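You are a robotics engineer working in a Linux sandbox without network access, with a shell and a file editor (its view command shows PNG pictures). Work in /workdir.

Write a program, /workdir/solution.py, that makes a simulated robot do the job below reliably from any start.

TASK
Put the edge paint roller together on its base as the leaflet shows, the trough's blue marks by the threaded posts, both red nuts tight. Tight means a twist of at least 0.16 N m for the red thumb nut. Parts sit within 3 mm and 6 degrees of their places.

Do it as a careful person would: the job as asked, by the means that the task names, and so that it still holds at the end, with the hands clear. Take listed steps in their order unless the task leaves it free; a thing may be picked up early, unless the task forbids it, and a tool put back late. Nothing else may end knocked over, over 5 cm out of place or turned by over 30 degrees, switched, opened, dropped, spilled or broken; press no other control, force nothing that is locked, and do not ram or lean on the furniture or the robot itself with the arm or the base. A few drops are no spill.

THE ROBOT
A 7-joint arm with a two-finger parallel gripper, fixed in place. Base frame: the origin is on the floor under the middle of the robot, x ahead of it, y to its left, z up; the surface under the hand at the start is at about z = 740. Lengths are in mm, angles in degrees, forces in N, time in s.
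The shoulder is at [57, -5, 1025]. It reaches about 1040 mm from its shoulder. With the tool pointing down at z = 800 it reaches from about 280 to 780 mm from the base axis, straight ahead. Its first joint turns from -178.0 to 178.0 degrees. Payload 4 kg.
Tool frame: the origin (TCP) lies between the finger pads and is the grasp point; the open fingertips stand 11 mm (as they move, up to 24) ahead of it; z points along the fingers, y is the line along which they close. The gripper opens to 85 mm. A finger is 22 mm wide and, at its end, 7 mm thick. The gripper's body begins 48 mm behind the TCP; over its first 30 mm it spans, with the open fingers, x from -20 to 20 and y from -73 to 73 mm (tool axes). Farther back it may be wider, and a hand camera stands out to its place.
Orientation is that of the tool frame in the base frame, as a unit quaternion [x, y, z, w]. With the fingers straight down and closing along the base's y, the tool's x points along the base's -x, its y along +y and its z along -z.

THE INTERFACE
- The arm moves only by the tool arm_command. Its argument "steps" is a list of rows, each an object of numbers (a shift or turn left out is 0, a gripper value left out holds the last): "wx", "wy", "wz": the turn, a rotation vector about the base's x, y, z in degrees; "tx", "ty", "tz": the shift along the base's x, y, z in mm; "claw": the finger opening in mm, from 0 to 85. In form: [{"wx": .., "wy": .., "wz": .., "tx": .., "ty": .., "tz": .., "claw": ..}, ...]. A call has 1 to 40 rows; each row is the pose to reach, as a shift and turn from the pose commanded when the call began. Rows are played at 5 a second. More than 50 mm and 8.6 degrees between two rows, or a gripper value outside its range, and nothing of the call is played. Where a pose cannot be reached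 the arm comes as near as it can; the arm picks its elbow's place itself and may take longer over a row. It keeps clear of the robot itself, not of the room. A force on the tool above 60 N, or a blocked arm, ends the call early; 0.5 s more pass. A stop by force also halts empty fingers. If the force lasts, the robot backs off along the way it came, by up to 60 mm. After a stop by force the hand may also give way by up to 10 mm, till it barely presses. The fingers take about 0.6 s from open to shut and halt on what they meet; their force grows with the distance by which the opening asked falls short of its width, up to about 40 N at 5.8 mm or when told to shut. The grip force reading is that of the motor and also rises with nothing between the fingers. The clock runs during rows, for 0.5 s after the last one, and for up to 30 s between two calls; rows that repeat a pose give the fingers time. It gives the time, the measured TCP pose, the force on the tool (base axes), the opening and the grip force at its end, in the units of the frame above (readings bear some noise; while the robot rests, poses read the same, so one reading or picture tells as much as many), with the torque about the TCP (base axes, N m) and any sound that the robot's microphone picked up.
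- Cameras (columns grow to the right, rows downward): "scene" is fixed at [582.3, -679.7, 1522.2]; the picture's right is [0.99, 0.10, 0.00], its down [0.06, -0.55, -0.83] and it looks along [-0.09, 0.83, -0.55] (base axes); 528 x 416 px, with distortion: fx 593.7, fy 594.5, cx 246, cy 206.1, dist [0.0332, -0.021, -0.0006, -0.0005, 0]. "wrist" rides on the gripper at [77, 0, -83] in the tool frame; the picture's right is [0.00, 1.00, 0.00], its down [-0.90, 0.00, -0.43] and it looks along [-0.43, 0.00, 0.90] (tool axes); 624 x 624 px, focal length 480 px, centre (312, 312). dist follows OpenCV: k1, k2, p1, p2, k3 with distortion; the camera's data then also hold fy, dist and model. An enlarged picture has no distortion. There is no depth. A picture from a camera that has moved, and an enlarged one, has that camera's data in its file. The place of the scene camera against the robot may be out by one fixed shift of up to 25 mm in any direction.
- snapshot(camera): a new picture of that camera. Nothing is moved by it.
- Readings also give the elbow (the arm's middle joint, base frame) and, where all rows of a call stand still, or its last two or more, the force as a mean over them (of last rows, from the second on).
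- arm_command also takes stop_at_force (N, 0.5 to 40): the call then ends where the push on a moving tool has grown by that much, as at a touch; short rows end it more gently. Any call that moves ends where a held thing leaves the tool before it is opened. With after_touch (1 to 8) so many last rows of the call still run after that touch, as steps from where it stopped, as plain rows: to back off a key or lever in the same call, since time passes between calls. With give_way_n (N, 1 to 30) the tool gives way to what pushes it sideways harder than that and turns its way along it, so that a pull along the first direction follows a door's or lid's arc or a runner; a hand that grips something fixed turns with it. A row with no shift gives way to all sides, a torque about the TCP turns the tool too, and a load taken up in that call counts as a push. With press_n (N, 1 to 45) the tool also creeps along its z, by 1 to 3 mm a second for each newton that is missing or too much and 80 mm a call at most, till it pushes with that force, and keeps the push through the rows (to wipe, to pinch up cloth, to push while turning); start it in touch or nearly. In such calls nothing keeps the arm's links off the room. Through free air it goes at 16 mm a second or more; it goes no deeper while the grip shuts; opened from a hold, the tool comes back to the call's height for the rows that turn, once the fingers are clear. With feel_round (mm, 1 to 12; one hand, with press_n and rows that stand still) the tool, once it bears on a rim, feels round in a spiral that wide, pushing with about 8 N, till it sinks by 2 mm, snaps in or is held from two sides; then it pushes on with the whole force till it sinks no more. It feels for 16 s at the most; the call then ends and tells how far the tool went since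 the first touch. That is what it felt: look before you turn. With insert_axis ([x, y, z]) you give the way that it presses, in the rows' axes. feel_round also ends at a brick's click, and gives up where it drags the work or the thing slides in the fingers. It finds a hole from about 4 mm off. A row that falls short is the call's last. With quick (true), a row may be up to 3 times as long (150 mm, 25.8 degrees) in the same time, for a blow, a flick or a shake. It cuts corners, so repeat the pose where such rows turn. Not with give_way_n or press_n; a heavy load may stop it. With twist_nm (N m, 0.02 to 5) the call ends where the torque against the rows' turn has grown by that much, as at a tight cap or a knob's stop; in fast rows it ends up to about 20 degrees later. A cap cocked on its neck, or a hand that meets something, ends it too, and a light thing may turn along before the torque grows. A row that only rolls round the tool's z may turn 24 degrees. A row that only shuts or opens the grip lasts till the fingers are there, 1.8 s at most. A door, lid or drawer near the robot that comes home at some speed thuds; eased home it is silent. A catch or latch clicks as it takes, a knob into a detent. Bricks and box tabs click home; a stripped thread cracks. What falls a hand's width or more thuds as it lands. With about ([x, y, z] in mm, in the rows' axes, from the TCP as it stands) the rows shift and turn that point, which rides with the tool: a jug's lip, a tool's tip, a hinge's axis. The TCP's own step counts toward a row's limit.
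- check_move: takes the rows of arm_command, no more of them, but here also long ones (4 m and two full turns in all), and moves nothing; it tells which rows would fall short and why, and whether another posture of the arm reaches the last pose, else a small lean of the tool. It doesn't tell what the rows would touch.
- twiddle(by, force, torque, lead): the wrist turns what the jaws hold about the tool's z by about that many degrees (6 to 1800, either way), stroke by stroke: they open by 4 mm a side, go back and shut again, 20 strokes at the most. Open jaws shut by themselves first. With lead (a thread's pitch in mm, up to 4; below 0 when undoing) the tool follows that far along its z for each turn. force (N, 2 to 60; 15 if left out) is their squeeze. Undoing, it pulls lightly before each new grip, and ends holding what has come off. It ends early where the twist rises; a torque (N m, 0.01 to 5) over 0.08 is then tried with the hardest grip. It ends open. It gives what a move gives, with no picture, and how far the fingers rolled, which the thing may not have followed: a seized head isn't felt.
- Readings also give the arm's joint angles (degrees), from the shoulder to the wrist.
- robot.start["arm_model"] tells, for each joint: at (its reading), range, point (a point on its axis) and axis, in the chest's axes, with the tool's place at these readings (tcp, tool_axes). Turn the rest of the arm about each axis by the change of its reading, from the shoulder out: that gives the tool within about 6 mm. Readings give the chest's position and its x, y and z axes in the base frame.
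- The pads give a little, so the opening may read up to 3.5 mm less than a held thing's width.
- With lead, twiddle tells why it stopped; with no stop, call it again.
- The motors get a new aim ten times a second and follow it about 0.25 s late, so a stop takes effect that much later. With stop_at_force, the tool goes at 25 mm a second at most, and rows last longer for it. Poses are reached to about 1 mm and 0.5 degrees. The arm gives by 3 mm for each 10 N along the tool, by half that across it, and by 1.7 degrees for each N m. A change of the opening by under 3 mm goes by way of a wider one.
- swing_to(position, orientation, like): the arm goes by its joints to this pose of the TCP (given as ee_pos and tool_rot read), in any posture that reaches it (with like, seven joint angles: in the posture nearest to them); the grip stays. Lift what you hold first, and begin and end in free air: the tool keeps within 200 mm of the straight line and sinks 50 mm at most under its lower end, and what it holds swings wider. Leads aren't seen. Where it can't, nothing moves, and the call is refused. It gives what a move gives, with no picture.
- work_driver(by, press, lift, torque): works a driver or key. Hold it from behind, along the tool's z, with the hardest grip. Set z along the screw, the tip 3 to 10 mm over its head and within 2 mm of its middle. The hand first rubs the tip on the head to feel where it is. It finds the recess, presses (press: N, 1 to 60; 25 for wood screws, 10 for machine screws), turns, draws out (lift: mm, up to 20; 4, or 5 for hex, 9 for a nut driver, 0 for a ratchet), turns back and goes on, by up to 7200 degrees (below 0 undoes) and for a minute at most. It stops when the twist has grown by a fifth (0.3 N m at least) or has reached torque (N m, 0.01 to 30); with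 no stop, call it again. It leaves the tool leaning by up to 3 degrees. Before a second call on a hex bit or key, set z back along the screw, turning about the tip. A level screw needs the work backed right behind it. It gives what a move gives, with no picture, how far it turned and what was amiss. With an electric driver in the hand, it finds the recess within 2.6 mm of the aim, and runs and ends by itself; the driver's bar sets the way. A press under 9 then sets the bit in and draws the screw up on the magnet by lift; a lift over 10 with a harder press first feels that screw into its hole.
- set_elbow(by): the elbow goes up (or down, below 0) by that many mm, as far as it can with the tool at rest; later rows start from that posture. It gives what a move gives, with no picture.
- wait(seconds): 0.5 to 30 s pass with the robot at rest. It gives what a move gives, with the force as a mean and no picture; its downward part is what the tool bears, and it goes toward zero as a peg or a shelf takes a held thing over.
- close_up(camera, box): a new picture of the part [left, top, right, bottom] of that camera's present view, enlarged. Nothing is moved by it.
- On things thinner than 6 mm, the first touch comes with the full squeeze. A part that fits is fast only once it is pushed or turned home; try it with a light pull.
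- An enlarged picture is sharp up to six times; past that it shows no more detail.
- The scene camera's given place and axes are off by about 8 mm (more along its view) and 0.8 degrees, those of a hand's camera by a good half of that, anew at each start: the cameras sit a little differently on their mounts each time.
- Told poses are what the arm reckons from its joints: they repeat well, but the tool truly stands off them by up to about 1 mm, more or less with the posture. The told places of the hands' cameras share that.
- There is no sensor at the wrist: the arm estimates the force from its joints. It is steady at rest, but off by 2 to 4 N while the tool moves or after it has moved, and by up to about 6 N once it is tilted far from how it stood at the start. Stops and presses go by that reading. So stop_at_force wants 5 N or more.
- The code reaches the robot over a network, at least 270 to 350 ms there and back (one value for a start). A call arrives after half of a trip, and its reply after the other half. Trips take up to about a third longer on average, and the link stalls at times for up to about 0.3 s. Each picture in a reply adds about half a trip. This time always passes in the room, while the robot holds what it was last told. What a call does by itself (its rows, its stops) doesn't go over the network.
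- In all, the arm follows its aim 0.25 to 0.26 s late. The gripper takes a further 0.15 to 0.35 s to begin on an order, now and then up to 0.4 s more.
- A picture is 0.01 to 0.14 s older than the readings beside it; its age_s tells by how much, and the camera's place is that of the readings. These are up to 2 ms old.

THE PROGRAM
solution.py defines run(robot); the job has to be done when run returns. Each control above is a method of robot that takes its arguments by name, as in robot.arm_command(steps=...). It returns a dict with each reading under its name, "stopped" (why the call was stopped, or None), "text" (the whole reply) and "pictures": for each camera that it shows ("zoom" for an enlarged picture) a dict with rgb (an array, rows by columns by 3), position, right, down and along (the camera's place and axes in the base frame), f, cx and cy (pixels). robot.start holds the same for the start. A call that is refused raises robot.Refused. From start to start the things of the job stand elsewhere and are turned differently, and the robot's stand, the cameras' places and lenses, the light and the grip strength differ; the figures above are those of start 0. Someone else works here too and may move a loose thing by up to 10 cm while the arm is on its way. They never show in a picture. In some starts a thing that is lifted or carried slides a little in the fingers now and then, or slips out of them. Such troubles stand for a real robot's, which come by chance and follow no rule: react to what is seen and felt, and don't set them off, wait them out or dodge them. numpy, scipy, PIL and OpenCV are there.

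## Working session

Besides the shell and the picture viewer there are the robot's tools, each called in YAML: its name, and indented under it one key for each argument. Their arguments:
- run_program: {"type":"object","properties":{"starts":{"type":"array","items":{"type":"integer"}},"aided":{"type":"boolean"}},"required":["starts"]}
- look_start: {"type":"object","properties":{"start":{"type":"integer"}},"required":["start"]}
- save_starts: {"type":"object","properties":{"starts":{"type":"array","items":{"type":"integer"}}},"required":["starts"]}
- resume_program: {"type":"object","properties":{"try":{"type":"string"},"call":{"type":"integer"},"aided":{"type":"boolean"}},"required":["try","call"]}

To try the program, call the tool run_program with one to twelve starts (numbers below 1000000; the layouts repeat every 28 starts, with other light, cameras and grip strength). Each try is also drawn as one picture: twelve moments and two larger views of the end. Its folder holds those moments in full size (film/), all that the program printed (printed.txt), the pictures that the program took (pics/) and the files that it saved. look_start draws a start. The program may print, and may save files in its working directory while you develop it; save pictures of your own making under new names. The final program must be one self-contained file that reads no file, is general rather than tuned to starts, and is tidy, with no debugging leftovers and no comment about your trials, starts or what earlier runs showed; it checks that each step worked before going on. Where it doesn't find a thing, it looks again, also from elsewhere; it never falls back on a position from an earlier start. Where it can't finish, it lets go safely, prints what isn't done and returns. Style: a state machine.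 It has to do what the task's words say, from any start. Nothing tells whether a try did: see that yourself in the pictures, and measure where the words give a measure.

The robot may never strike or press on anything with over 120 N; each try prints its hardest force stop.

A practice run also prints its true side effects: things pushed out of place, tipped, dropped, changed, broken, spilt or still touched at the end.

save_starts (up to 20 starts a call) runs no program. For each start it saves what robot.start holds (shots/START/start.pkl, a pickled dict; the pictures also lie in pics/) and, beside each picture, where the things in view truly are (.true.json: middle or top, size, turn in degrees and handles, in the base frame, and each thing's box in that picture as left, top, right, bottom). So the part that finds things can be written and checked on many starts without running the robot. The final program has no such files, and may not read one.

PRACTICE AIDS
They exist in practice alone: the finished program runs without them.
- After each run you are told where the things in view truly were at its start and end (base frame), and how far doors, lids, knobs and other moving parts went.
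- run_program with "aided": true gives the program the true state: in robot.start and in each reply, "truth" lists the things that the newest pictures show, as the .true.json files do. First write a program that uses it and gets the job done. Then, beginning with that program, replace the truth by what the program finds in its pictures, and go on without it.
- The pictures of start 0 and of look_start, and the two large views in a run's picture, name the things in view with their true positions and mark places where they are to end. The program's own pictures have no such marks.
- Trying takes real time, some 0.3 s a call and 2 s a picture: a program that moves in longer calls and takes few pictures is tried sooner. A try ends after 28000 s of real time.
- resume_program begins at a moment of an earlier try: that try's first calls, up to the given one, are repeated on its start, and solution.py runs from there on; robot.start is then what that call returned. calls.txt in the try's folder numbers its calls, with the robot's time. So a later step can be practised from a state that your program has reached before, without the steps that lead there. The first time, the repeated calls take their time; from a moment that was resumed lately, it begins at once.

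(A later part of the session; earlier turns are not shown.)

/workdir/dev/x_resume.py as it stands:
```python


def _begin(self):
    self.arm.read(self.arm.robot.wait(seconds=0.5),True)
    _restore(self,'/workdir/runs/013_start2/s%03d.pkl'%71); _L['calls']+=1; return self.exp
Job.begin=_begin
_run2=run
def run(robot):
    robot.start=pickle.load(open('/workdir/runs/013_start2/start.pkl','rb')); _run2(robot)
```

```bash
cd /workdir; ls; ls dev dev/src; wc -l dev/src/*.py; cat dev/build.sh; cat dev/resume.sh
```

```text
dev
pics
runs
shots
solution.py
start0
tmp
dev:
__pycache__
build.sh
data.py
ex_lib.py
fing.py
meas.py
meas_models.py
o.png
rect.py
resume.sh
sh.py
src
t_board.py
t_cal.py
t_col.py
t_find.py
t_nut.py
t_plan.py
t_post.py
t_reach.py
util.py
x_exp.py
x_log.py
x_reach.py
x_resume.py
x_survey.py
x_truth.py

dev/src:
00_head.py
10_shape.py
20_parts.py
22_hand.py
24_kinds.py
30_view.py
40_find.py
50_arm.py
55_plan.py
60_bench.py
70_job.py
   83 dev/src/00_head.py
  139 dev/src/10_shape.py
  114 dev/src/20_parts.py
   65 dev/src/22_hand.py
  164 dev/src/24_kinds.py
  251 dev/src/30_view.py
  103 dev/src/40_find.py
  222 dev/src/50_arm.py
   75 dev/src/55_plan.py
  200 dev/src/60_bench.py
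  134 dev/src/70_job.py
 1550 total
#!/bin/bash
# usage: build.sh [extra files appended]
cd /workdir; cat dev/src/*.py "$@" > solution.py; python3 -c "import solution" && wc -l solution.py
#!/bin/bash
# resume.sh RUN CALL STATE [extras]
r=$1; c=$2; st=$3; shift 3
cat > /workdir/dev/x_resume.py <<F


def _begin(self):
    self.arm.read(self.arm.robot.wait(seconds=0.5),True)
    _restore(self,'/workdir/runs/$r/s%03d.pkl'%$c); _L['calls']+=1; return self.$st
Job.begin=_begin
_run2=run
def run(robot):
    robot.start=pickle.load(open('/workdir/runs/$r/start.pkl','rb')); _run2(robot)
F
/workdir/dev/build.sh dev/x_log.py "$@" dev/x_resume.py
```

```bash
cd /workdir; cat dev/src/00_head.py dev/src/10_shape.py dev/src/20_parts.py dev/src/22_hand.py
```

```text
"""Puts the edge paint roller together on its base.

Lengths are in mm, angles in degrees, forces in N. A pose is a 4 x 4 matrix.
"""
import functools
import itertools
from dataclasses import dataclass, field

import cv2
import numpy as np
from scipy.optimize import least_squares
from scipy.spatial import ConvexHull
from scipy.spatial.transform import Rotation

# ---------------------------------------------------------------- geometry

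X, Y, Z = np.eye(3)


def unit(v):
    v = np.asarray(v, float)
    return v / (np.linalg.norm(v, axis=-1, keepdims=True) + 1e-12)


def turn(rotvec):
    """The pose that turns about the origin by a rotation vector."""
    pose = np.eye(4)
    pose[:3, :3] = cv2.Rodrigues(np.radians(np.asarray(rotvec, float)))[0]
    return pose


def shift(x=0.0, y=0.0, z=0.0):
    pose = np.eye(4)
    pose[:3, 3] = x, y, z
    return pose


def frame(x_axis, y_axis, z_axis, origin=(0, 0, 0)):
    pose = np.eye(4)
    pose[:3] = np.column_stack([x_axis, y_axis, z_axis, origin])
    return pose


def inverse(pose):
    rot = pose[:3, :3]
    return frame(*rot, -rot.T @ pose[:3, 3])


def carry(pose, points):
    return np.asarray(points, float) @ pose[:3, :3].T + pose[:3, 3]


def nudged(pose, step, pivot=(0, 0, 0)):
    """The pose shifted by step[:3] and turned by step[3:] about its own point pivot."""
    centre = carry(pose, pivot)
    return shift(*(centre + step[:3])) @ turn(step[3:]) @ shift(*-centre) @ pose


def offset(start, end, pivot=(0, 0, 0)):
    """The step with which nudged takes start to end."""
    spin = Rotation.from_matrix(end[:3, :3] @ start[:3, :3].T).as_rotvec(degrees=True)
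    return np.r_[carry(end, pivot) - carry(start, pivot), spin]


def apart(start, end, pivot=(0, 0, 0)):
    """Distance and angle between two poses."""
    step = offset(start, end, pivot)
    return np.linalg.norm(step[:3]), np.linalg.norm(step[3:])


def tilt(pose):
    """The angle between a pose's z axis and the vertical."""
    return np.degrees(np.arccos(np.clip(pose[2, 2], -1, 1)))


def heading(v):
    return np.degrees(np.arctan2(v[1], v[0]))


def wrap(angle):
    return (angle + 180) % 360 - 180


# ------------------------------------------------------------------ shapes

UPRIGHT = np.eye(4)
ALONG_X = frame(Y, Z, X)
ALONG_Y = frame(Z, X, Y)


class Shape:
    """A rigid thing: convex solids, and sampled edges that a camera can see.

    An edge sample holds the centre of its rounding, its tangent, the normals
    of the two faces that meet there and the radius of the rounding.
    """

    def __init__(self, spacing):
        self.spacing = spacing
        self.samples = np.zeros((0, 13))
        self.solids = []
        self.corners = []
        self.bores = []

    def _edge(self, at, points, tangent, first, second, radius):
        points, tangent, first, second = np.broadcast_arrays(points, tangent, first, second)
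        bend = 1 + np.sum(first * second, axis=1, keepdims=True)
        core = carry(at, points - radius * (first + second) / bend)
        axes = [v @ at[:3, :3].T for v in (tangent, first, second)]
        rows = np.column_stack([core, *axes, np.full(len(core), radius)])
        self.samples = np.vstack([self.samples, rows])

    def line(self, a, b, first, second, radius=0.0, at=UPRIGHT, trim=0.0):
        a, b = np.array(a, float), np.array(b, float)
        length, tangent = np.linalg.norm(b - a) - 2 * trim, unit(b - a)
        count = max(1, int(length / self.spacing + 0.37))
        steps = trim + length * (np.arange(count) + 0.5) / count
        self._edge(at, a + steps[:, None] * tangent, tangent, first, second, radius)

    def ring(self, size, z, face, radius=0.0, at=UPRIGHT, hole=False):
        count = max(14, int(2 * np.pi * size / self.spacing))
        angle = 2 * np.pi * (np.arange(count) + 0.5) / count
        out = np.column_stack([np.cos(angle), np.sin(angle), np.zeros(count)])
        if hole:
            self.bores += range(len(self.samples), len(self.samples) + count)
        self._edge(at, size * out + z * Z, np.cross(Z, out), face * Z, -out if hole else out, radius)

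    def solid(self, outline, low, high, at=UPRIGHT):
        """A convex prism without edges; the outline runs anticlockwise."""
        points = np.column_stack([outline, np.zeros(len(outline))])
        sides = np.cross(unit(np.roll(points, -1, axis=0) - points), Z)
        normals = np.vstack([sides, Z, -Z]) @ at[:3, :3].T
        levels = np.r_[np.sum(sides * points, axis=1), high, -low] + normals @ at[:3, 3]
        self.solids.append((normals, levels))
        self.corners.append(carry(at, np.vstack([points + low * Z, points + high * Z])))
        return points, sides

    def prism(self, outline, low, high, radius=0.0, at=UPRIGHT, uprights=True):
        points, sides = self.solid(outline, low, high, at)
        for i, (a, b) in enumerate(zip(points, np.roll(points, -1, axis=0))):
            self.line(a + high * Z, b + high * Z, sides[i], Z, radius, at, radius)
            self.line(a + low * Z, b + low * Z, sides[i], -Z, radius, at, radius)
            if uprights:
                self.line(a + low * Z, a + high * Z, sides[i - 1], sides[i], radius, at, radius)

    def box(self, xs, ys, zs, radius=0.0, at=UPRIGHT, edges=True):
        (x0, x1), (y0, y1) = sorted(xs), sorted(ys)
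        outline = [(x0, y0), (x1, y0), (x1, y1), (x0, y1)]
        if edges:
            self.prism(outline, *zs, radius, at)
        else:
            self.solid(outline, *zs, at)

    def flanks(self, size, low, high, at=UPRIGHT, trim=0.0):
        """The two outlines of a cylinder, wherever it is seen from."""
        for a, b in ((low, high), (high, low)):
            self.line(a * Z, b * Z, 0 * Z, 0 * Z, size, at, trim)

    def cylinder(self, size, low, high, radius=0.0, at=UPRIGHT, ends=(-1, 1)):
        self.solid(polygon(size, 12), low, high, at)
        self.flanks(size, low, high, at, radius)
        for face in ends:
            self.ring(size, high if face > 0 else low, face, radius, at)

    def depth(self, points):
        """How far points lie outside the shape (below 0: inside)."""
        return np.min([np.max(points @ n.T - d, axis=-1) for n, d in self.solids], axis=0)

    def finish(self):
        """Drops the samples that are buried, or lie on a flat seam between solids."""
        core, tangent, first, second, radius = np.split(self.samples, [3, 6, 9, 12], axis=1)
        bend = 1 + np.sum(first * second, axis=1, keepdims=True)
        sharp = core + radius * (first + second) / bend
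        angle = 2 * np.pi * (np.arange(24) + 0.5)[:, None, None] / 24
        around = sharp + 0.1 * (np.cos(angle) * first + np.sin(angle) * np.cross(tangent, first))
        filled = np.sum(self.depth(around) < 0, axis=0)
        keep = ~first.any(axis=1) | ((filled != 12) & (filled != 24))
        keep[self.bores] = True
        self.samples = self.samples[keep]
        self.hull = np.vstack(self.corners)
        self.probes = np.vstack([self.hull, sharp[keep][::2], [c.mean(axis=0) for c in self.corners]])
        self.centre = (self.hull.min(axis=0) + self.hull.max(axis=0)) / 2
        self.radius = np.linalg.norm(self.hull - self.centre, axis=1).max()
        return self

    def hides(self, points, eye, margin):
        """Which points the shape, grown by margin, hides from the eye."""
        hidden = np.zeros(len(points), bool)
        for normals, levels in self.solids:
            near = points @ normals.T - levels - margin
            slope = normals @ eye - levels - margin - near
            cross = -near / np.where(np.abs(slope) < 1e-9, 1e-9, slope)
            enter = np.where(slope <= -1e-9, cross, 0).max(axis=1)
            leave = np.where(slope > -1e-9, cross, 1).min(axis=1)
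            hidden |= np.maximum(enter, 0) < np.minimum(leave, 1)
        return hidden

    def visible(self, eye):
        """Indices, places and weights of the edge samples that show from the eye."""
        core, tangent, first, second, radius = np.split(self.samples, [3, 6, 9, 12], axis=1)
        sight = unit(eye - core)
        facing = np.array([np.sum(first * sight, axis=1), np.sum(second * sight, axis=1)])
        crease = facing.min(axis=0) > 0
        side = unit(np.cross(tangent, sight))
        side[np.sum(side * (first + second), axis=1) < 0] *= -1
        side[crease] = unit(first + second)[crease]
        points, rounding = core + radius * side, radius * first.any(axis=1, keepdims=True)
        seen = facing.max(axis=0) >= 0
        seen[seen] = ~self.hides((points + 0.45 * rounding * unit(first + second))[seen], eye, -0.1)
        weight = np.where(crease, 0.6 / (1 + 4 * rounding[:, 0] ** 2), 1.0)
        return np.flatnonzero(seen), points[seen], weight[seen]


def polygon(size, count):
    angle = 2 * np.pi * np.arange(count) / count
    return size * np.column_stack([np.cos(angle), np.sin(angle)])


def span(half):
    return -half, half


# ----------------------------------------------------------------- the kit

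HALF_TURN = turn(180 * Z)
BOTH_SIDES = (UPRIGHT, HALF_TURN)

# On the base: x runs across the trough, y toward the threaded posts, z up from the table.
DECK = 14.0
POST_X, THREADED_Y, PLAIN_Y = 42.0, 37.0, -11.0
THREADED_TOP, PLAIN_TOP = 81.0, 72.0
AXLE_Y = (THREADED_Y + PLAIN_Y) / 2


def base_shape():
    shape = Shape(3.0)
    shape.box(span(74.9), span(65.9), (0, DECK), 1.7)
    for side in BOTH_SIDES:
        shape.prism([(DECK, 26.5), (18, 26.5), (20, 28.5), (20, 32), (DECK, 32)], -47, 47, at=side @ ALONG_Y)
        shape.prism([(53.5, DECK), (60, DECK), (60, 20), (55.5, 20), (53.5, 18)], -20, 20, at=side @ ALONG_X)
    for x in span(POST_X):
        for y, top in ((THREADED_Y, THREADED_TOP), (PLAIN_Y, PLAIN_TOP)):
            shape.cylinder(3, DECK, top - 1.5, at=shift(x, y), ends=())
            shape.ring(2, top, 1, at=shift(x, y))
    return shape.finish()


def board_shape():
    shape = Shape(4.0)
    shape.box(span(66), span(115), (0, 6), 0.5)
    for side in BOTH_SIDES:
        shape.box(span(62), (16, 24), (6, 14), 0.3, at=shift(y=-80) @ side)
        shape.box((3.2, 9.8), span(18), (6, 20), 0.3, at=side)
        shape.box(span(10), (17, 23), (6, 12), at=shift(y=85) @ side, edges=False)
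    return shape.finish()


def trough_shape():
    shape = Shape(2.5)
    shape.box(span(24), span(51), (0, 3), edges=False)
    for side in BOTH_SIDES:
        shape.box((23, 26), span(51), (0, 30), at=side, edges=False)
        shape.box(span(24), (50, 53), (0, 30), at=side, edges=False)
        for x, y, z, out, face in ((26, 53, 30, 1, Z), (26, 53, 0, 1, -Z), (23, 50, 30, -1, Z)):
            shape.line((x, -48, z), (x, 48, z), out * X, face, 1.4, side)
            shape.line((-21, y, z), (21, y, z), out * Y, face, 1.4, side)
    for sign in (1, -1):
        for ys, top in (((34.5, 37.5), 30), ((43.5, 46.5), 30), ((-15, -12), 29.2)):
            shape.box((19 * sign, 23 * sign), ys, (3, top))
    return shape.finish()


def cheek_shape():
    shape = Shape(2.0)
    shape.box(span(6.92), span(8.5), (0, 30))
    for side in BOTH_SIDES:
        shape.box(span(6.92), (8.5, 33.9), (0, 45.9), at=side)
        for z, face in ((45.9, 1), (0, -1)):
            shape.ring(3.8, z, face, at=side @ shift(y=24), hole=True)
    return shape.finish()


def bearing_shape():
    shape = Shape(1.2)
    shape.box(span(10.5), span(4.5), (0, 4.9))
    for side in BOTH_SIDES:
        shape.prism([(4.5, 0), (7.95, 0), (7.95, 15.45), (6, 15.45), (4.5, 13.9)], -10.5, 10.5, at=side @ ALONG_X)
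        for sign in (1, -1):
            shape.box((7.6 * sign, 10.5 * sign), (7.95, 12), (0, 15.4), 0.4, at=side)
    return shape.finish()


def wiper_shape():
    shape = Shape(1.5)
    shape.box(span(22.5), span(2.5), (0, 42), 1)
    return shape.finish()


def roller_shape():
    shape = Shape(2.0)
    axle = shift(z=22) @ ALONG_X
    shape.cylinder(22, -15, 15, at=axle)
    for side in BOTH_SIDES:
        shape.cylinder(4, 15, 26.5, at=side @ axle, ends=())
        shape.cylinder(7, 26.5, 30.5, at=side @ axle)
        shape.cylinder(4, 30.5, 57, 0.8, at=side @ axle, ends=(1,))
    return shape.finish()


def keeper_shape():
    shape = Shape(2.0)
    shape.box(span(7.94), span(33.95), (0, 7.9))
    for side in BOTH_SIDES:
        for z, face in ((7.9, 1), (0, -1)):
            shape.ring(3.8, z, face, at=side @ shift(y=24), hole=True)
    return shape.finish()


def nut_shape():
    shape = Shape(1.5)
    shape.prism(polygon(13.03, 12), 3, 15, uprights=False)
    shape.cylinder(6, 0, 3, ends=(-1,))
    for z, face in ((15, 1), (0, -1)):
        shape.ring(3.3, z, face, hole=True)
    return shape.finish()


def lid_shape():
    shape = Shape(2.0)
    shape.box(span(22), span(16.2), (0, 6))
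    shape.box(span(26), span(20), (6, 9), 0.9)
    shape.cylinder(6.95, 9, 24, 1.1, ends=(1,))
    shape.ring(6.95, 9.2, -1)
    return shape.finish()


# ---------------------------------------------------------------- the hand

OPEN = 85.0
PAD_THICKNESS, PAD_LENGTH = 6.7, 37.5


def fingertip(opening):
    """How far the fingertips stand ahead of the TCP; they swing on links."""
    return np.sqrt(57.15 ** 2 - (opening / 2 - 5.6) ** 2) - 32.45


def pad_outline(tip):
    return [(tip - PAD_LENGTH, -11), (tip - 5, -11), (tip - 1.5, -9.5), (tip, -6),
            (tip, 6), (tip - 1.5, 9.5), (tip - 5, 11), (tip - PAD_LENGTH, 11)]


def pads_shape(opening):
    """The edges of the finger pads, by which the hand camera finds its own place."""
    shape = Shape(1.0)
    inner, tip = opening / 2, fingertip(opening)
    outer, heel = inner + PAD_THICKNESS, tip - PAD_LENGTH
    for side in BOTH_SIDES:
        shape.solid(pad_outline(tip), inner, outer, at=side @ ALONG_Y)
        shape.line((-6, inner, tip), (6, inner, tip), -Y, Z, at=side)
        for x in span(11):
            out = np.sign(x) * X
            shape.line((x, inner, tip), (x, outer, tip), out, Z, 5, side)
            shape.line((x, inner + 2, heel), (x, outer, heel), out, -Z, at=side)
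            shape.line((x, inner, heel), (x, inner, tip - 5), out, -Y, at=side)
            shape.line((x, outer, heel), (x, outer, tip - 5), out, Y, at=side)
    return shape.finish()


@functools.lru_cache(maxsize=None)
def fingers_shape(opening):
    shape = Shape(5.0)
    inner, tip = opening / 2, fingertip(opening)
    for side in BOTH_SIDES:
        shape.prism(pad_outline(tip), inner, inner + PAD_THICKNESS, at=side @ ALONG_Y)
        shape.prism([(inner + 5, tip - 46), (inner + 31, tip - 46), (inner + 13.5, tip - 9), (inner + 5, tip - 6)],
                    -10, 10, at=side @ ALONG_X)
        shape.prism([(6, -100), (73, -100), (73, -60), (inner + 32, tip - 45), (inner + 3, tip - 42)],
                    -19.5, 19.5, at=side @ ALONG_X)
    shape.box(span(20), span(30), (-100, -60))
    return shape.finish()


def wrist_shape():
    """The gripper's body, the wrist and the cameras on them."""
    shape = Shape(10.0)
    shape.prism(polygon(50, 8), -330, -75)
    shape.box((35, 115), span(28), (-128, -62))
    shape.box((0, 92), span(50), (-180, -130))
    shape.box((-68, -30), span(22), (-140, -80))
    return shape.finish()


WRIST = wrist_shape()


def tool_pose(position, yaw, pitch=0.0):
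    """Fingers down, with the camera on the side opposite to the heading yaw."""
    return shift(*position) @ turn(yaw * Z) @ turn((180 + pitch) * Y)
```

```bash
cd /workdir; cat dev/src/24_kinds.py dev/src/30_view.py
```

```text
# ------------------------------------------- the parts, their grips and seats

@dataclass(eq=False)
class Grip:
    """A tool pose in a part's frame. With a pivot the part is round and can spin in the fingers."""
    pose: np.ndarray
    width: float
    cost: float
    pivot: bool


def grips(axis, width, centre, past, cost=0.0, pivot=False):
    """Grips that close along an axis, from all round it, with the fingertips a little past a centre."""
    found = []
    for lean, sign in itertools.product(np.arange(-180, 180, 7.5), (1, -1)):
        approach = carry(turn(lean * axis), X if axis[2] else -Z)
        tcp = centre + (past - fingertip(width)) * approach
        found.append(Grip(frame(np.cross(sign * axis, approach), sign * axis, approach, tcp), width, cost, pivot))
    return found


def turns(axis, count, height=0.0):
    return [shift(z=height) @ turn(360 * k / count * axis) @ shift(z=-height) for k in range(count)]


def combined(first, second):
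    return [a @ b for a in first for b in second]


# Colours as ranges of log(red / green), log(blue / green) and log(green), each against the table's.
GREEN = ((-0.8, -0.11), (-0.2, 0.14), (-1.6, 0.3))
RED = ((0.42, 2.0), (-0.3, 0.2), (-2.5, 0.3))
BLUE = ((-0.9, 0.05), (0.16, 1.5), (-2.5, 0.3))
BRASS = ((0.03, 0.6), (-2.0, -0.48), (-2.5, 0.7))
WOOD = ((0.13, 0.45), (-0.62, -0.18), (-1.2, 0.3))
BLACK = ((-0.15, 0.15), (-0.15, 0.2), (-3.5, -0.5))
PALE = ((-0.14, 0.17), (-0.2, 0.14), (-1.0, 1.5))
BARE = ((-0.07, 0.07), (-0.08, 0.08), (-0.4, 0.25))


@dataclass(eq=False)
class Kind:
    """A sort of thing. It looks and fits the same after each of its symmetries."""
    name: str
    shape: Shape
    colour: tuple
    symmetries: list
    grips: list = field(default_factory=list)
    blue_marks: list = field(default_factory=list)

    def resting(self, pose, level):
        """The pose, raised or lowered to stand on a level."""
        return shift(z=level - carry(pose, self.shape.hull)[:, 2].min()) @ pose

    def stances(self):
        """The ways it can lie on a table, upright first, each with the turn after which it looks the same."""
        points = self.shape.hull - self.shape.centre
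        hull = ConvexHull(points)
        ups = [Z]
        for corners, plane in zip(hull.simplices, hull.equations):
            up = -plane[:3]
            stable = np.linalg.lstsq(points[corners].T, -up, rcond=None)[0].min() > -1e-9
            if stable and all(carry(s, up) @ old - s[:3, 3] @ old < 0.98 for old in ups for s in self.symmetries):
                ups.append(up)
        found = []
        for up in ups:
            side = unit(np.cross(Y if abs(up[1]) < 0.9 else Z, up))
            repeats = sum(up @ s[:3, :3] @ up > 0.9999 for s in self.symmetries)
            found.append((inverse(frame(side, np.cross(up, side), up, self.shape.centre)), 360 / repeats))
        return found

    def nearest(self, pose, other):
        """Of the poses that look like pose, the one that is turned least against the other."""
        return max((pose @ s for s in self.symmetries), key=lambda same: np.sum(same[:3, :3] * other[:3, :3]))


@dataclass(eq=False)
class Thing:
    kind: Kind
    pose: np.ndarray

    @property
    def middle(self):
        return carry(self.pose, self.kind.shape.centre)

    @property
    def hull(self):
        return carry(self.pose, self.kind.shape.hull)


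def blockers(thing, things):
    """What may hide parts of a thing, as (shape, pose, margin)."""
    return [(t.kind.shape, t.pose, -0.3) for t in things
            if t is not thing and np.linalg.norm(t.middle - thing.middle) < 170]


def gap_between(shape, pose, things):
    """The least distance from a shape at a pose to the things, counted up to 20 mm."""
    least = 20.0
    for thing in things:
        other = thing.kind.shape
        if np.linalg.norm(carry(pose, shape.centre) - thing.middle) < shape.radius + other.radius + least:
            into = inverse(pose) @ thing.pose
            least = min(least, shape.depth(carry(into, other.probes)).min())
            if least < 20:
                least = min(least, other.depth(carry(inverse(into), shape.probes)).min())
    return least


def level_axes(*angles):
    return [carry(turn(angle * Z), X) for angle in angles]


BASE = Kind("base", base_shape(), GREEN, [UPRIGHT])
BOARD = Kind("parts board", board_shape(), WOOD, [UPRIGHT])
TROUGH = Kind("trough", trough_shape(), PALE, [UPRIGHT], grips(X, 52, (0, 12, 23), 6),
              [(x, y, 30) for x in span(21) for y in (36, 45)] + [(x, 40.5, 18) for x in span(26)])
CHEEK = Kind("cheek", cheek_shape(), PALE, turns(Z, 2),
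             grips(Y, 68, (0, 0, 36), 9) + sum((grips(X, 14, (0, y, 39), 7, 3.0) for y in span(20)), []))
BEARING = Kind("bearing", bearing_shape(), BRASS, turns(Z, 2), grips(X, 21, (0, 0, 9), 6))
WIPER = Kind("wiper", wiper_shape(), BLUE, combined(turns(Z, 2), turns(X, 2, 21)), grips(Y, 5, (0, 0, 36), 7))
ROLLER = Kind("roller", roller_shape(), PALE, combined(turns(Z, 2), turns(X, 48, 22)), grips(X, 30, (0, 0, 22), -6))
KEEPER = Kind("keeper", keeper_shape(), BLACK, combined(turns(Z, 2), turns(X, 2, 3.95)),
              grips(Y, 68, (0, 0, 3.95), 2.5) + grips(X, 16, (0, 0, 3.95), 2.5, 2.0))
NUT = Kind("nut", nut_shape(), RED, turns(Z, 12),
           sum((grips(axis, 25.2, (0, 0, 9), 5.5) for axis in level_axes(15, 45, 75, 105, 135, 165)), []))
LID = Kind("lid", lid_shape(), PALE, turns(Z, 2),
           sum((grips(axis, 14, (0, 0, 17), 6, 2 * abs(axis[1]), True) for axis in level_axes(0, 30, -30, 60, -60)), []),
           [(x, y, 24) for x, y in polygon(3, 4)])

SHELVES = {BASE: (DECK,), BOARD: (6, 14), TROUGH: (3,)}
SPIN_AXES = {ROLLER: X, NUT: Z}


@dataclass(eq=False)
class Seat:
    """A part's place on the base, the height above it where it meets its guides, and what guides it."""
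    name: str
    kind: Kind
    pose: np.ndarray
    entry: float
    hosts: list = field(default_factory=list)
    outward: float = 0.0


def assembly_order():
    def pair(kind, y, z, entry, hosts=(), outward=0.0):
        return [Seat(f"{side} {kind.name}", kind, shift(x, y, z), entry, list(hosts[k:k + 1]), np.sign(x) * outward)
                for k, (side, x) in enumerate((("left", -POST_X), ("right", POST_X)))]

    trough = Seat("trough", TROUGH, shift(z=DECK), 6)
    cheeks = pair(CHEEK, AXLE_Y, DECK, THREADED_TOP - DECK, outward=0.5)
    bearings = pair(BEARING, AXLE_Y, 44, 16, cheeks, outward=0.5)
    wiper = Seat("wiper", WIPER, shift(0, 40.5, 17), 27, [trough])
    roller = Seat("roller", ROLLER, shift(0, AXLE_Y, 31), 14, bearings)
    lid = Seat("lid", LID, shift(0, -32.5, 38), 6, [trough])
    return [trough, *cheeks, *bearings, wiper, roller, *pair(KEEPER, AXLE_Y, 60, THREADED_TOP - 60),
            *pair(NUT, THREADED_Y, 68, THREADED_TOP - 68), lid]


SEATS = assembly_order()


# ---------------------------------------------------------------- pictures

def camera_pose(picture):
    pose = frame(picture["right"], picture["down"], picture["along"], picture["position"])
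    pose[:3, :3] = Rotation.from_matrix(pose[:3, :3]).as_matrix()
    return pose


class Camera:
    """A pinhole camera at a pose."""

    def __init__(self, picture, camera):
        self.focal = picture["f"]
        self.middle = np.array([picture["cx"], picture["cy"]]) - 0.5
        self.size = np.array(picture["rgb"].shape[1::-1])
        self.camera = camera

    def project(self, points):
        local = carry(inverse(self.camera), points)
        return self.focal * local[..., :2] / np.maximum(local[..., 2:], 1.0) + self.middle

    def cells(self, points):
        """Rows and columns of the pixels at which points show."""
        pixels = np.clip(self.project(points) + 0.5, 0, self.size - 1).astype(int)
        return pixels[..., 1], pixels[..., 0]

    def on_level(self, pixels, z):
        """Where the rays through pixels meet the level z."""
        flat = (np.asarray(pixels, float) - self.middle) / self.focal
        rays = flat @ self.camera[:3, :2].T + self.camera[:3, 2]
        return self.camera[:3, 3] + rays * (z - self.camera[2, 3]) / np.minimum(rays[..., 2:], -1e-3)

    def scale(self, point):
        """Pixels per mm at a point."""
        return self.focal / max(carry(inverse(self.camera), point)[2], 1.0)

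    def within(self, pixels, border=4):
        return np.all((pixels >= border) & (pixels <= self.size - 1 - border), axis=-1)


class View(Camera):
    """One picture, with what is known to stand in its way as (shape, pose, margin)."""

    DIRECTIONS = 12
    CHANNELS = np.array([[0.33, 0.34, 0.33], [0.7, -0.7, 0.0], [0.4, 0.4, -0.8]], np.float32)

    def __init__(self, picture, camera, blockers=(), tool=None, white=None):
        super().__init__(picture, camera)
        self.picture, self.blockers, self.tool = picture, list(blockers), tool
        self.rgb = np.ascontiguousarray(picture["rgb"], np.uint8)
        self.white = self.table_colour() if white is None else white
        self.masks = {}
        light = 110 * np.log(self.rgb.astype(np.float32) + 25)
        self.tone = cv2.GaussianBlur(light @ self.CHANNELS.T, (0, 0), 0.8)

    def table_colour(self):
        """The colour of the picture's pale ground."""
        pixels = self.rgb[::4, ::4].reshape(-1, 3).astype(float)
        pale = (np.ptp(pixels, axis=1) < 0.3 * pixels[:, 1]) & (pixels[:, 1] >= 0.6 * np.percentile(pixels[:, 1], 90))
        return np.median(pixels[pale] if pale.any() else pixels, axis=0) + 1e-3

    def mask(self, colour):
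        """Which pixels have a colour (1) and which do not (0)."""
        if colour not in self.masks:
            light = np.log(cv2.GaussianBlur(self.rgb, (0, 0), 0.8) / self.white + 0.05)
            tints = light @ np.array([[1, 0, 0], [-1, -1, 1], [0, 1, 0]])
            self.masks[colour] = cv2.inRange(tints, *zip(*colour)) // 255
        return self.masks[colour]

    def coloured(self, points, colour):
        """Which points show in a colour."""
        return self.mask(colour)[self.cells(points)] > 0

    def sees(self, points, others=()):
        """Which points are in the picture and not behind something known."""
        seen = self.within(self.project(points))
        for shape, pose, margin in itertools.chain(self.blockers, others):
            back = inverse(pose)
            seen[seen] = ~shape.hides(carry(back, points[seen]), carry(back, self.camera[:3, 3]), margin)
        return seen

    def edges_of(self, shape, pose, others=()):
        """Indices, places (in the shape's frame) and weights of the edge samples in sight."""
        index, points, weight = shape.visible(carry(inverse(pose), self.camera[:3, 3]))
        seen = self.sees(carry(pose, points), others)
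        return index[seen], points[seen], weight[seen]

    def across(self, pose, points, tangents):
        """Pixels of edge samples and the picture's directions across them."""
        pixels = self.project(carry(pose, points))
        along = unit(self.project(carry(pose, points + 0.05 * tangents)) - pixels)
        return pixels, along[:, ::-1] * (1, -1)

    def nearest_edge(self, pixels, normals, reach):
        """How far along each normal the picture has an edge, and how clear it is (0 to 1)."""
        steps = np.arange(-reach - 2, reach + 3)
        sideways = normals[:, ::-1] * (1, -1)
        grid = pixels[:, None] + steps[:, None] * normals[:, None]
        profile = np.mean([cv2.remap(self.tone, (grid + k * sideways[:, None]).astype(np.float32), None,
                                     cv2.INTER_LINEAR, borderMode=cv2.BORDER_REPLICATE)
                           for k in (-3, -1.5, 0, 1.5, 3)], axis=0)
        slope = np.linalg.norm(profile[:, 2:] - profile[:, :-2], axis=2) / 2
        before, here, after = slope[:, :-2], slope[:, 1:-1], slope[:, 2:]
        strongest = cv2.dilate(slope, np.ones((1, 9), np.uint8))[:, 1:-1]
        peak = (here >= before) & (here > after) & (here > 1.3) & (here > 0.3 * strongest)
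        clear = peak * here / (here + 3)
        best = np.argmax(clear * np.exp(-1.5 * (steps[2:-2] / reach) ** 2), axis=1)
        a, b, c, clear = (v[np.arange(len(best)), best] for v in (before, here, after, clear))
        return best - reach + np.clip(0.5 * (a - c) / np.minimum(a - 2 * b + c, -1e-6), -0.5, 0.5), clear

    def gaps(self):
        """For each edge direction, every pixel's distance from an edge that runs so, in quarter pixels."""
        smooth = cv2.GaussianBlur(self.tone, (0, 0), 0.6)
        dx, dy = (cv2.Sobel(smooth, cv2.CV_32F, *order) for order in ((1, 0), (0, 1)))
        channel = np.argmax(dx ** 2 + dy ** 2, axis=2)[..., None]
        dx, dy = (np.take_along_axis(d, channel, 2)[..., 0] for d in (dx, dy))
        floor = max(9.0, 2.5 * float(np.percentile(np.hypot(dx, dy), 35)))
        edge = cv2.Canny((8 * dx).astype(np.int16), (8 * dy).astype(np.int16),
                         8 * floor, 16 * floor, L2gradient=True) > 0
        rows, columns = np.nonzero(edge)
        angle = np.degrees(np.arctan2(dy[edge], dx[edge]))
        maps = np.ones((self.DIRECTIONS, *edge.shape), np.uint8)
        for k, free in enumerate(maps):
            runs_so = np.abs(wrap(2 * angle - 360 * k / self.DIRECTIONS)) < 36
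            free[rows[runs_so], columns[runs_so]] = 0
            free[:] = np.minimum(cv2.distanceTransform(free, cv2.DIST_L2, 3), 63) * 4
        maps[:, [0, -1]] = maps[:, :, [0, -1]] = 255
        return maps

    def edge_distance(self, points):
        """How many pixels from the nearest edge the points show."""
        return self.gaps[(slice(None), *self.cells(points))].min(axis=0) / 4

    def agreement(self, points, tangents, steps, tolerance):
        """How well edge samples lie on edges (0 to 1) when shifted by each of the steps."""
        middle = steps.mean(axis=0)
        _, normals = self.across(shift(*middle), points, tangents)
        planes = np.round(heading(normals.T) * self.DIRECTIONS / 180).astype(np.int32) % self.DIRECTIONS
        width = 4 * max(1.5, tolerance * self.scale(points.mean(axis=0) + middle))
        worth = np.exp(-(np.arange(256, dtype=np.float32) / width) ** 2)
        local = carry(inverse(self.camera), points).astype(np.float32)
        moves = (steps @ self.camera[:3, :3]).astype(np.float32)
        zoom = np.float32(self.focal) / np.maximum(local[:, 2] + moves[:, 2:], 1)
        columns, rows = (np.clip((local[:, k] + moves[:, k, None]) * zoom + float(self.middle[k] + 0.5),
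                                 0, int(self.size[k]) - 1).astype(np.int32) for k in (0, 1))
        return worth[self.gaps[planes, rows, columns]].mean(axis=1)


@dataclass
class Match:
    """Edge samples of a shape paired with lines in one picture."""
    view: View
    index: np.ndarray
    points: np.ndarray
    normals: np.ndarray
    levels: np.ndarray
    weight: np.ndarray
    clear: np.ndarray

    def errors(self, pose):
        return np.sum(self.normals * self.view.project(carry(pose, self.points)), axis=1) - self.levels


def match_edges(view, shape, pose, reach, others=()):
    index, points, weight = view.edges_of(shape, pose, others)
    if len(index) < 6:
        return None
    pixels, normals = view.across(pose, points, shape.samples[index, 3:6])
    found, clear = view.nearest_edge(pixels, normals, reach)
    return Match(view, index, points, normals, np.sum(normals * pixels, axis=1) + found, weight, clear)


def refine(views, shape, pose, freedom, others=(), axes=UPRIGHT, reaches=(7, 5, 4, 3, 3)):
    """Fits a pose to the edges in the views.

    freedom tells how far it may plausibly shift along and turn about the
    given axes. Returns the pose and the share of its edges that were found.
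    """
    start, share = pose, 0.0
    basis = np.kron(np.eye(2), axes[:3, :3]) * np.asarray(freedom, float)
    for reach in reaches:
        matches = [m for m in (match_edges(v, shape, pose, reach, others) for v in views) if m]
        if not matches:
            return start, 0.0
        weight = np.concatenate([m.weight for m in matches])
        clear = np.concatenate([m.clear for m in matches])

        def errors(trial):
            return np.concatenate([m.errors(trial) for m in matches])

        error = errors(pose)
        slopes = np.column_stack([(errors(nudged(pose, 0.01 * b, shape.centre)) - error) / 0.01 for b in basis.T])
        drift = np.linalg.solve(basis, offset(start, pose, shape.centre))
        step = np.zeros(6)
        for spread in (0.5 * reach, 0.3 * reach, 0.2 * reach):
            trust = 0.5 * weight * clear / (1 + ((error + slopes @ step) / spread) ** 2)
            step = -np.linalg.solve(slopes.T * trust @ slopes + np.eye(6), slopes.T * trust @ error + drift)
        pose = nudged(pose, basis @ step, shape.centre)
        share = np.sum(weight * (clear > 0) * (np.abs(errors(pose)) < 1.3)) / np.sum(weight)
    return pose, float(share)


def support(view, shape, pose, others=()):
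    """The share of a shape's edges that the view shows where the pose has them."""
    match = match_edges(view, shape, pose, 3, others)
    if match is None:
        return 0.0
    return float(np.average((match.clear > 0) & (np.abs(match.errors(pose)) < 1.5), weights=match.weight))


def spread_out(weight, count):
    """Indices of up to count samples, evenly spread by weight."""
    total = np.cumsum(weight)
    return np.unique(np.searchsorted(total, (np.arange(count) + 0.5) / count * total[-1]))


def slide(view, shape, pose, steps, tolerance, others=()):
    """How well a shape agrees with the view when shifted from the pose by each of the steps."""
    index, points, weight = view.edges_of(shape, pose, others)
    if len(index) < 6:
        return np.zeros(len(steps))
    some = spread_out(weight, 110)
    tangents = shape.samples[index[some], 3:6] @ pose[:3, :3].T
    return view.agreement(carry(pose, points[some]), tangents, steps, tolerance)


def lattice(reach, pitch, first=X, second=Y):
    """Steps within a circle in the plane of two axes."""
    count = int(reach / pitch)
    a, b = np.mgrid[-count:count + 1, -count:count + 1].reshape(2, -1, 1) * pitch
    steps = a * first + b * second
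    return steps[np.linalg.norm(steps, axis=1) <= reach + 1e-6]


def track(view, shape, pose, reach, freedom, others=(), axes=UPRIGHT, swing=0.0):
    """Finds a shape that may have slid by reach in the axes' xy plane and turned by swing about their z."""
    pitch = max(0.6, reach / 14)
    steps = lattice(reach, pitch, axes[:3, 0], axes[:3, 1])
    count = int(np.radians(swing) * shape.radius / (1.3 * pitch))
    guesses = []
    for angle in np.arange(-count, count + 1) * swing / max(count, 1):
        turned = nudged(pose, np.r_[0, 0, 0, angle * axes[:3, 2]], shape.centre)
        scores = slide(view, shape, turned, steps, pitch, others)
        guesses.append((scores.max(), shift(*steps[scores.argmax()]) @ turned))
    guesses.sort(key=lambda guess: -guess[0])
    fits = [refine([view], shape, start, freedom, others, axes) for start in [pose] + [g for _, g in guesses[:3]]]
    best = max(fits, key=lambda fit: fit[1])
    return fits[0] if fits[0][1] > best[1] - 0.03 else best
```

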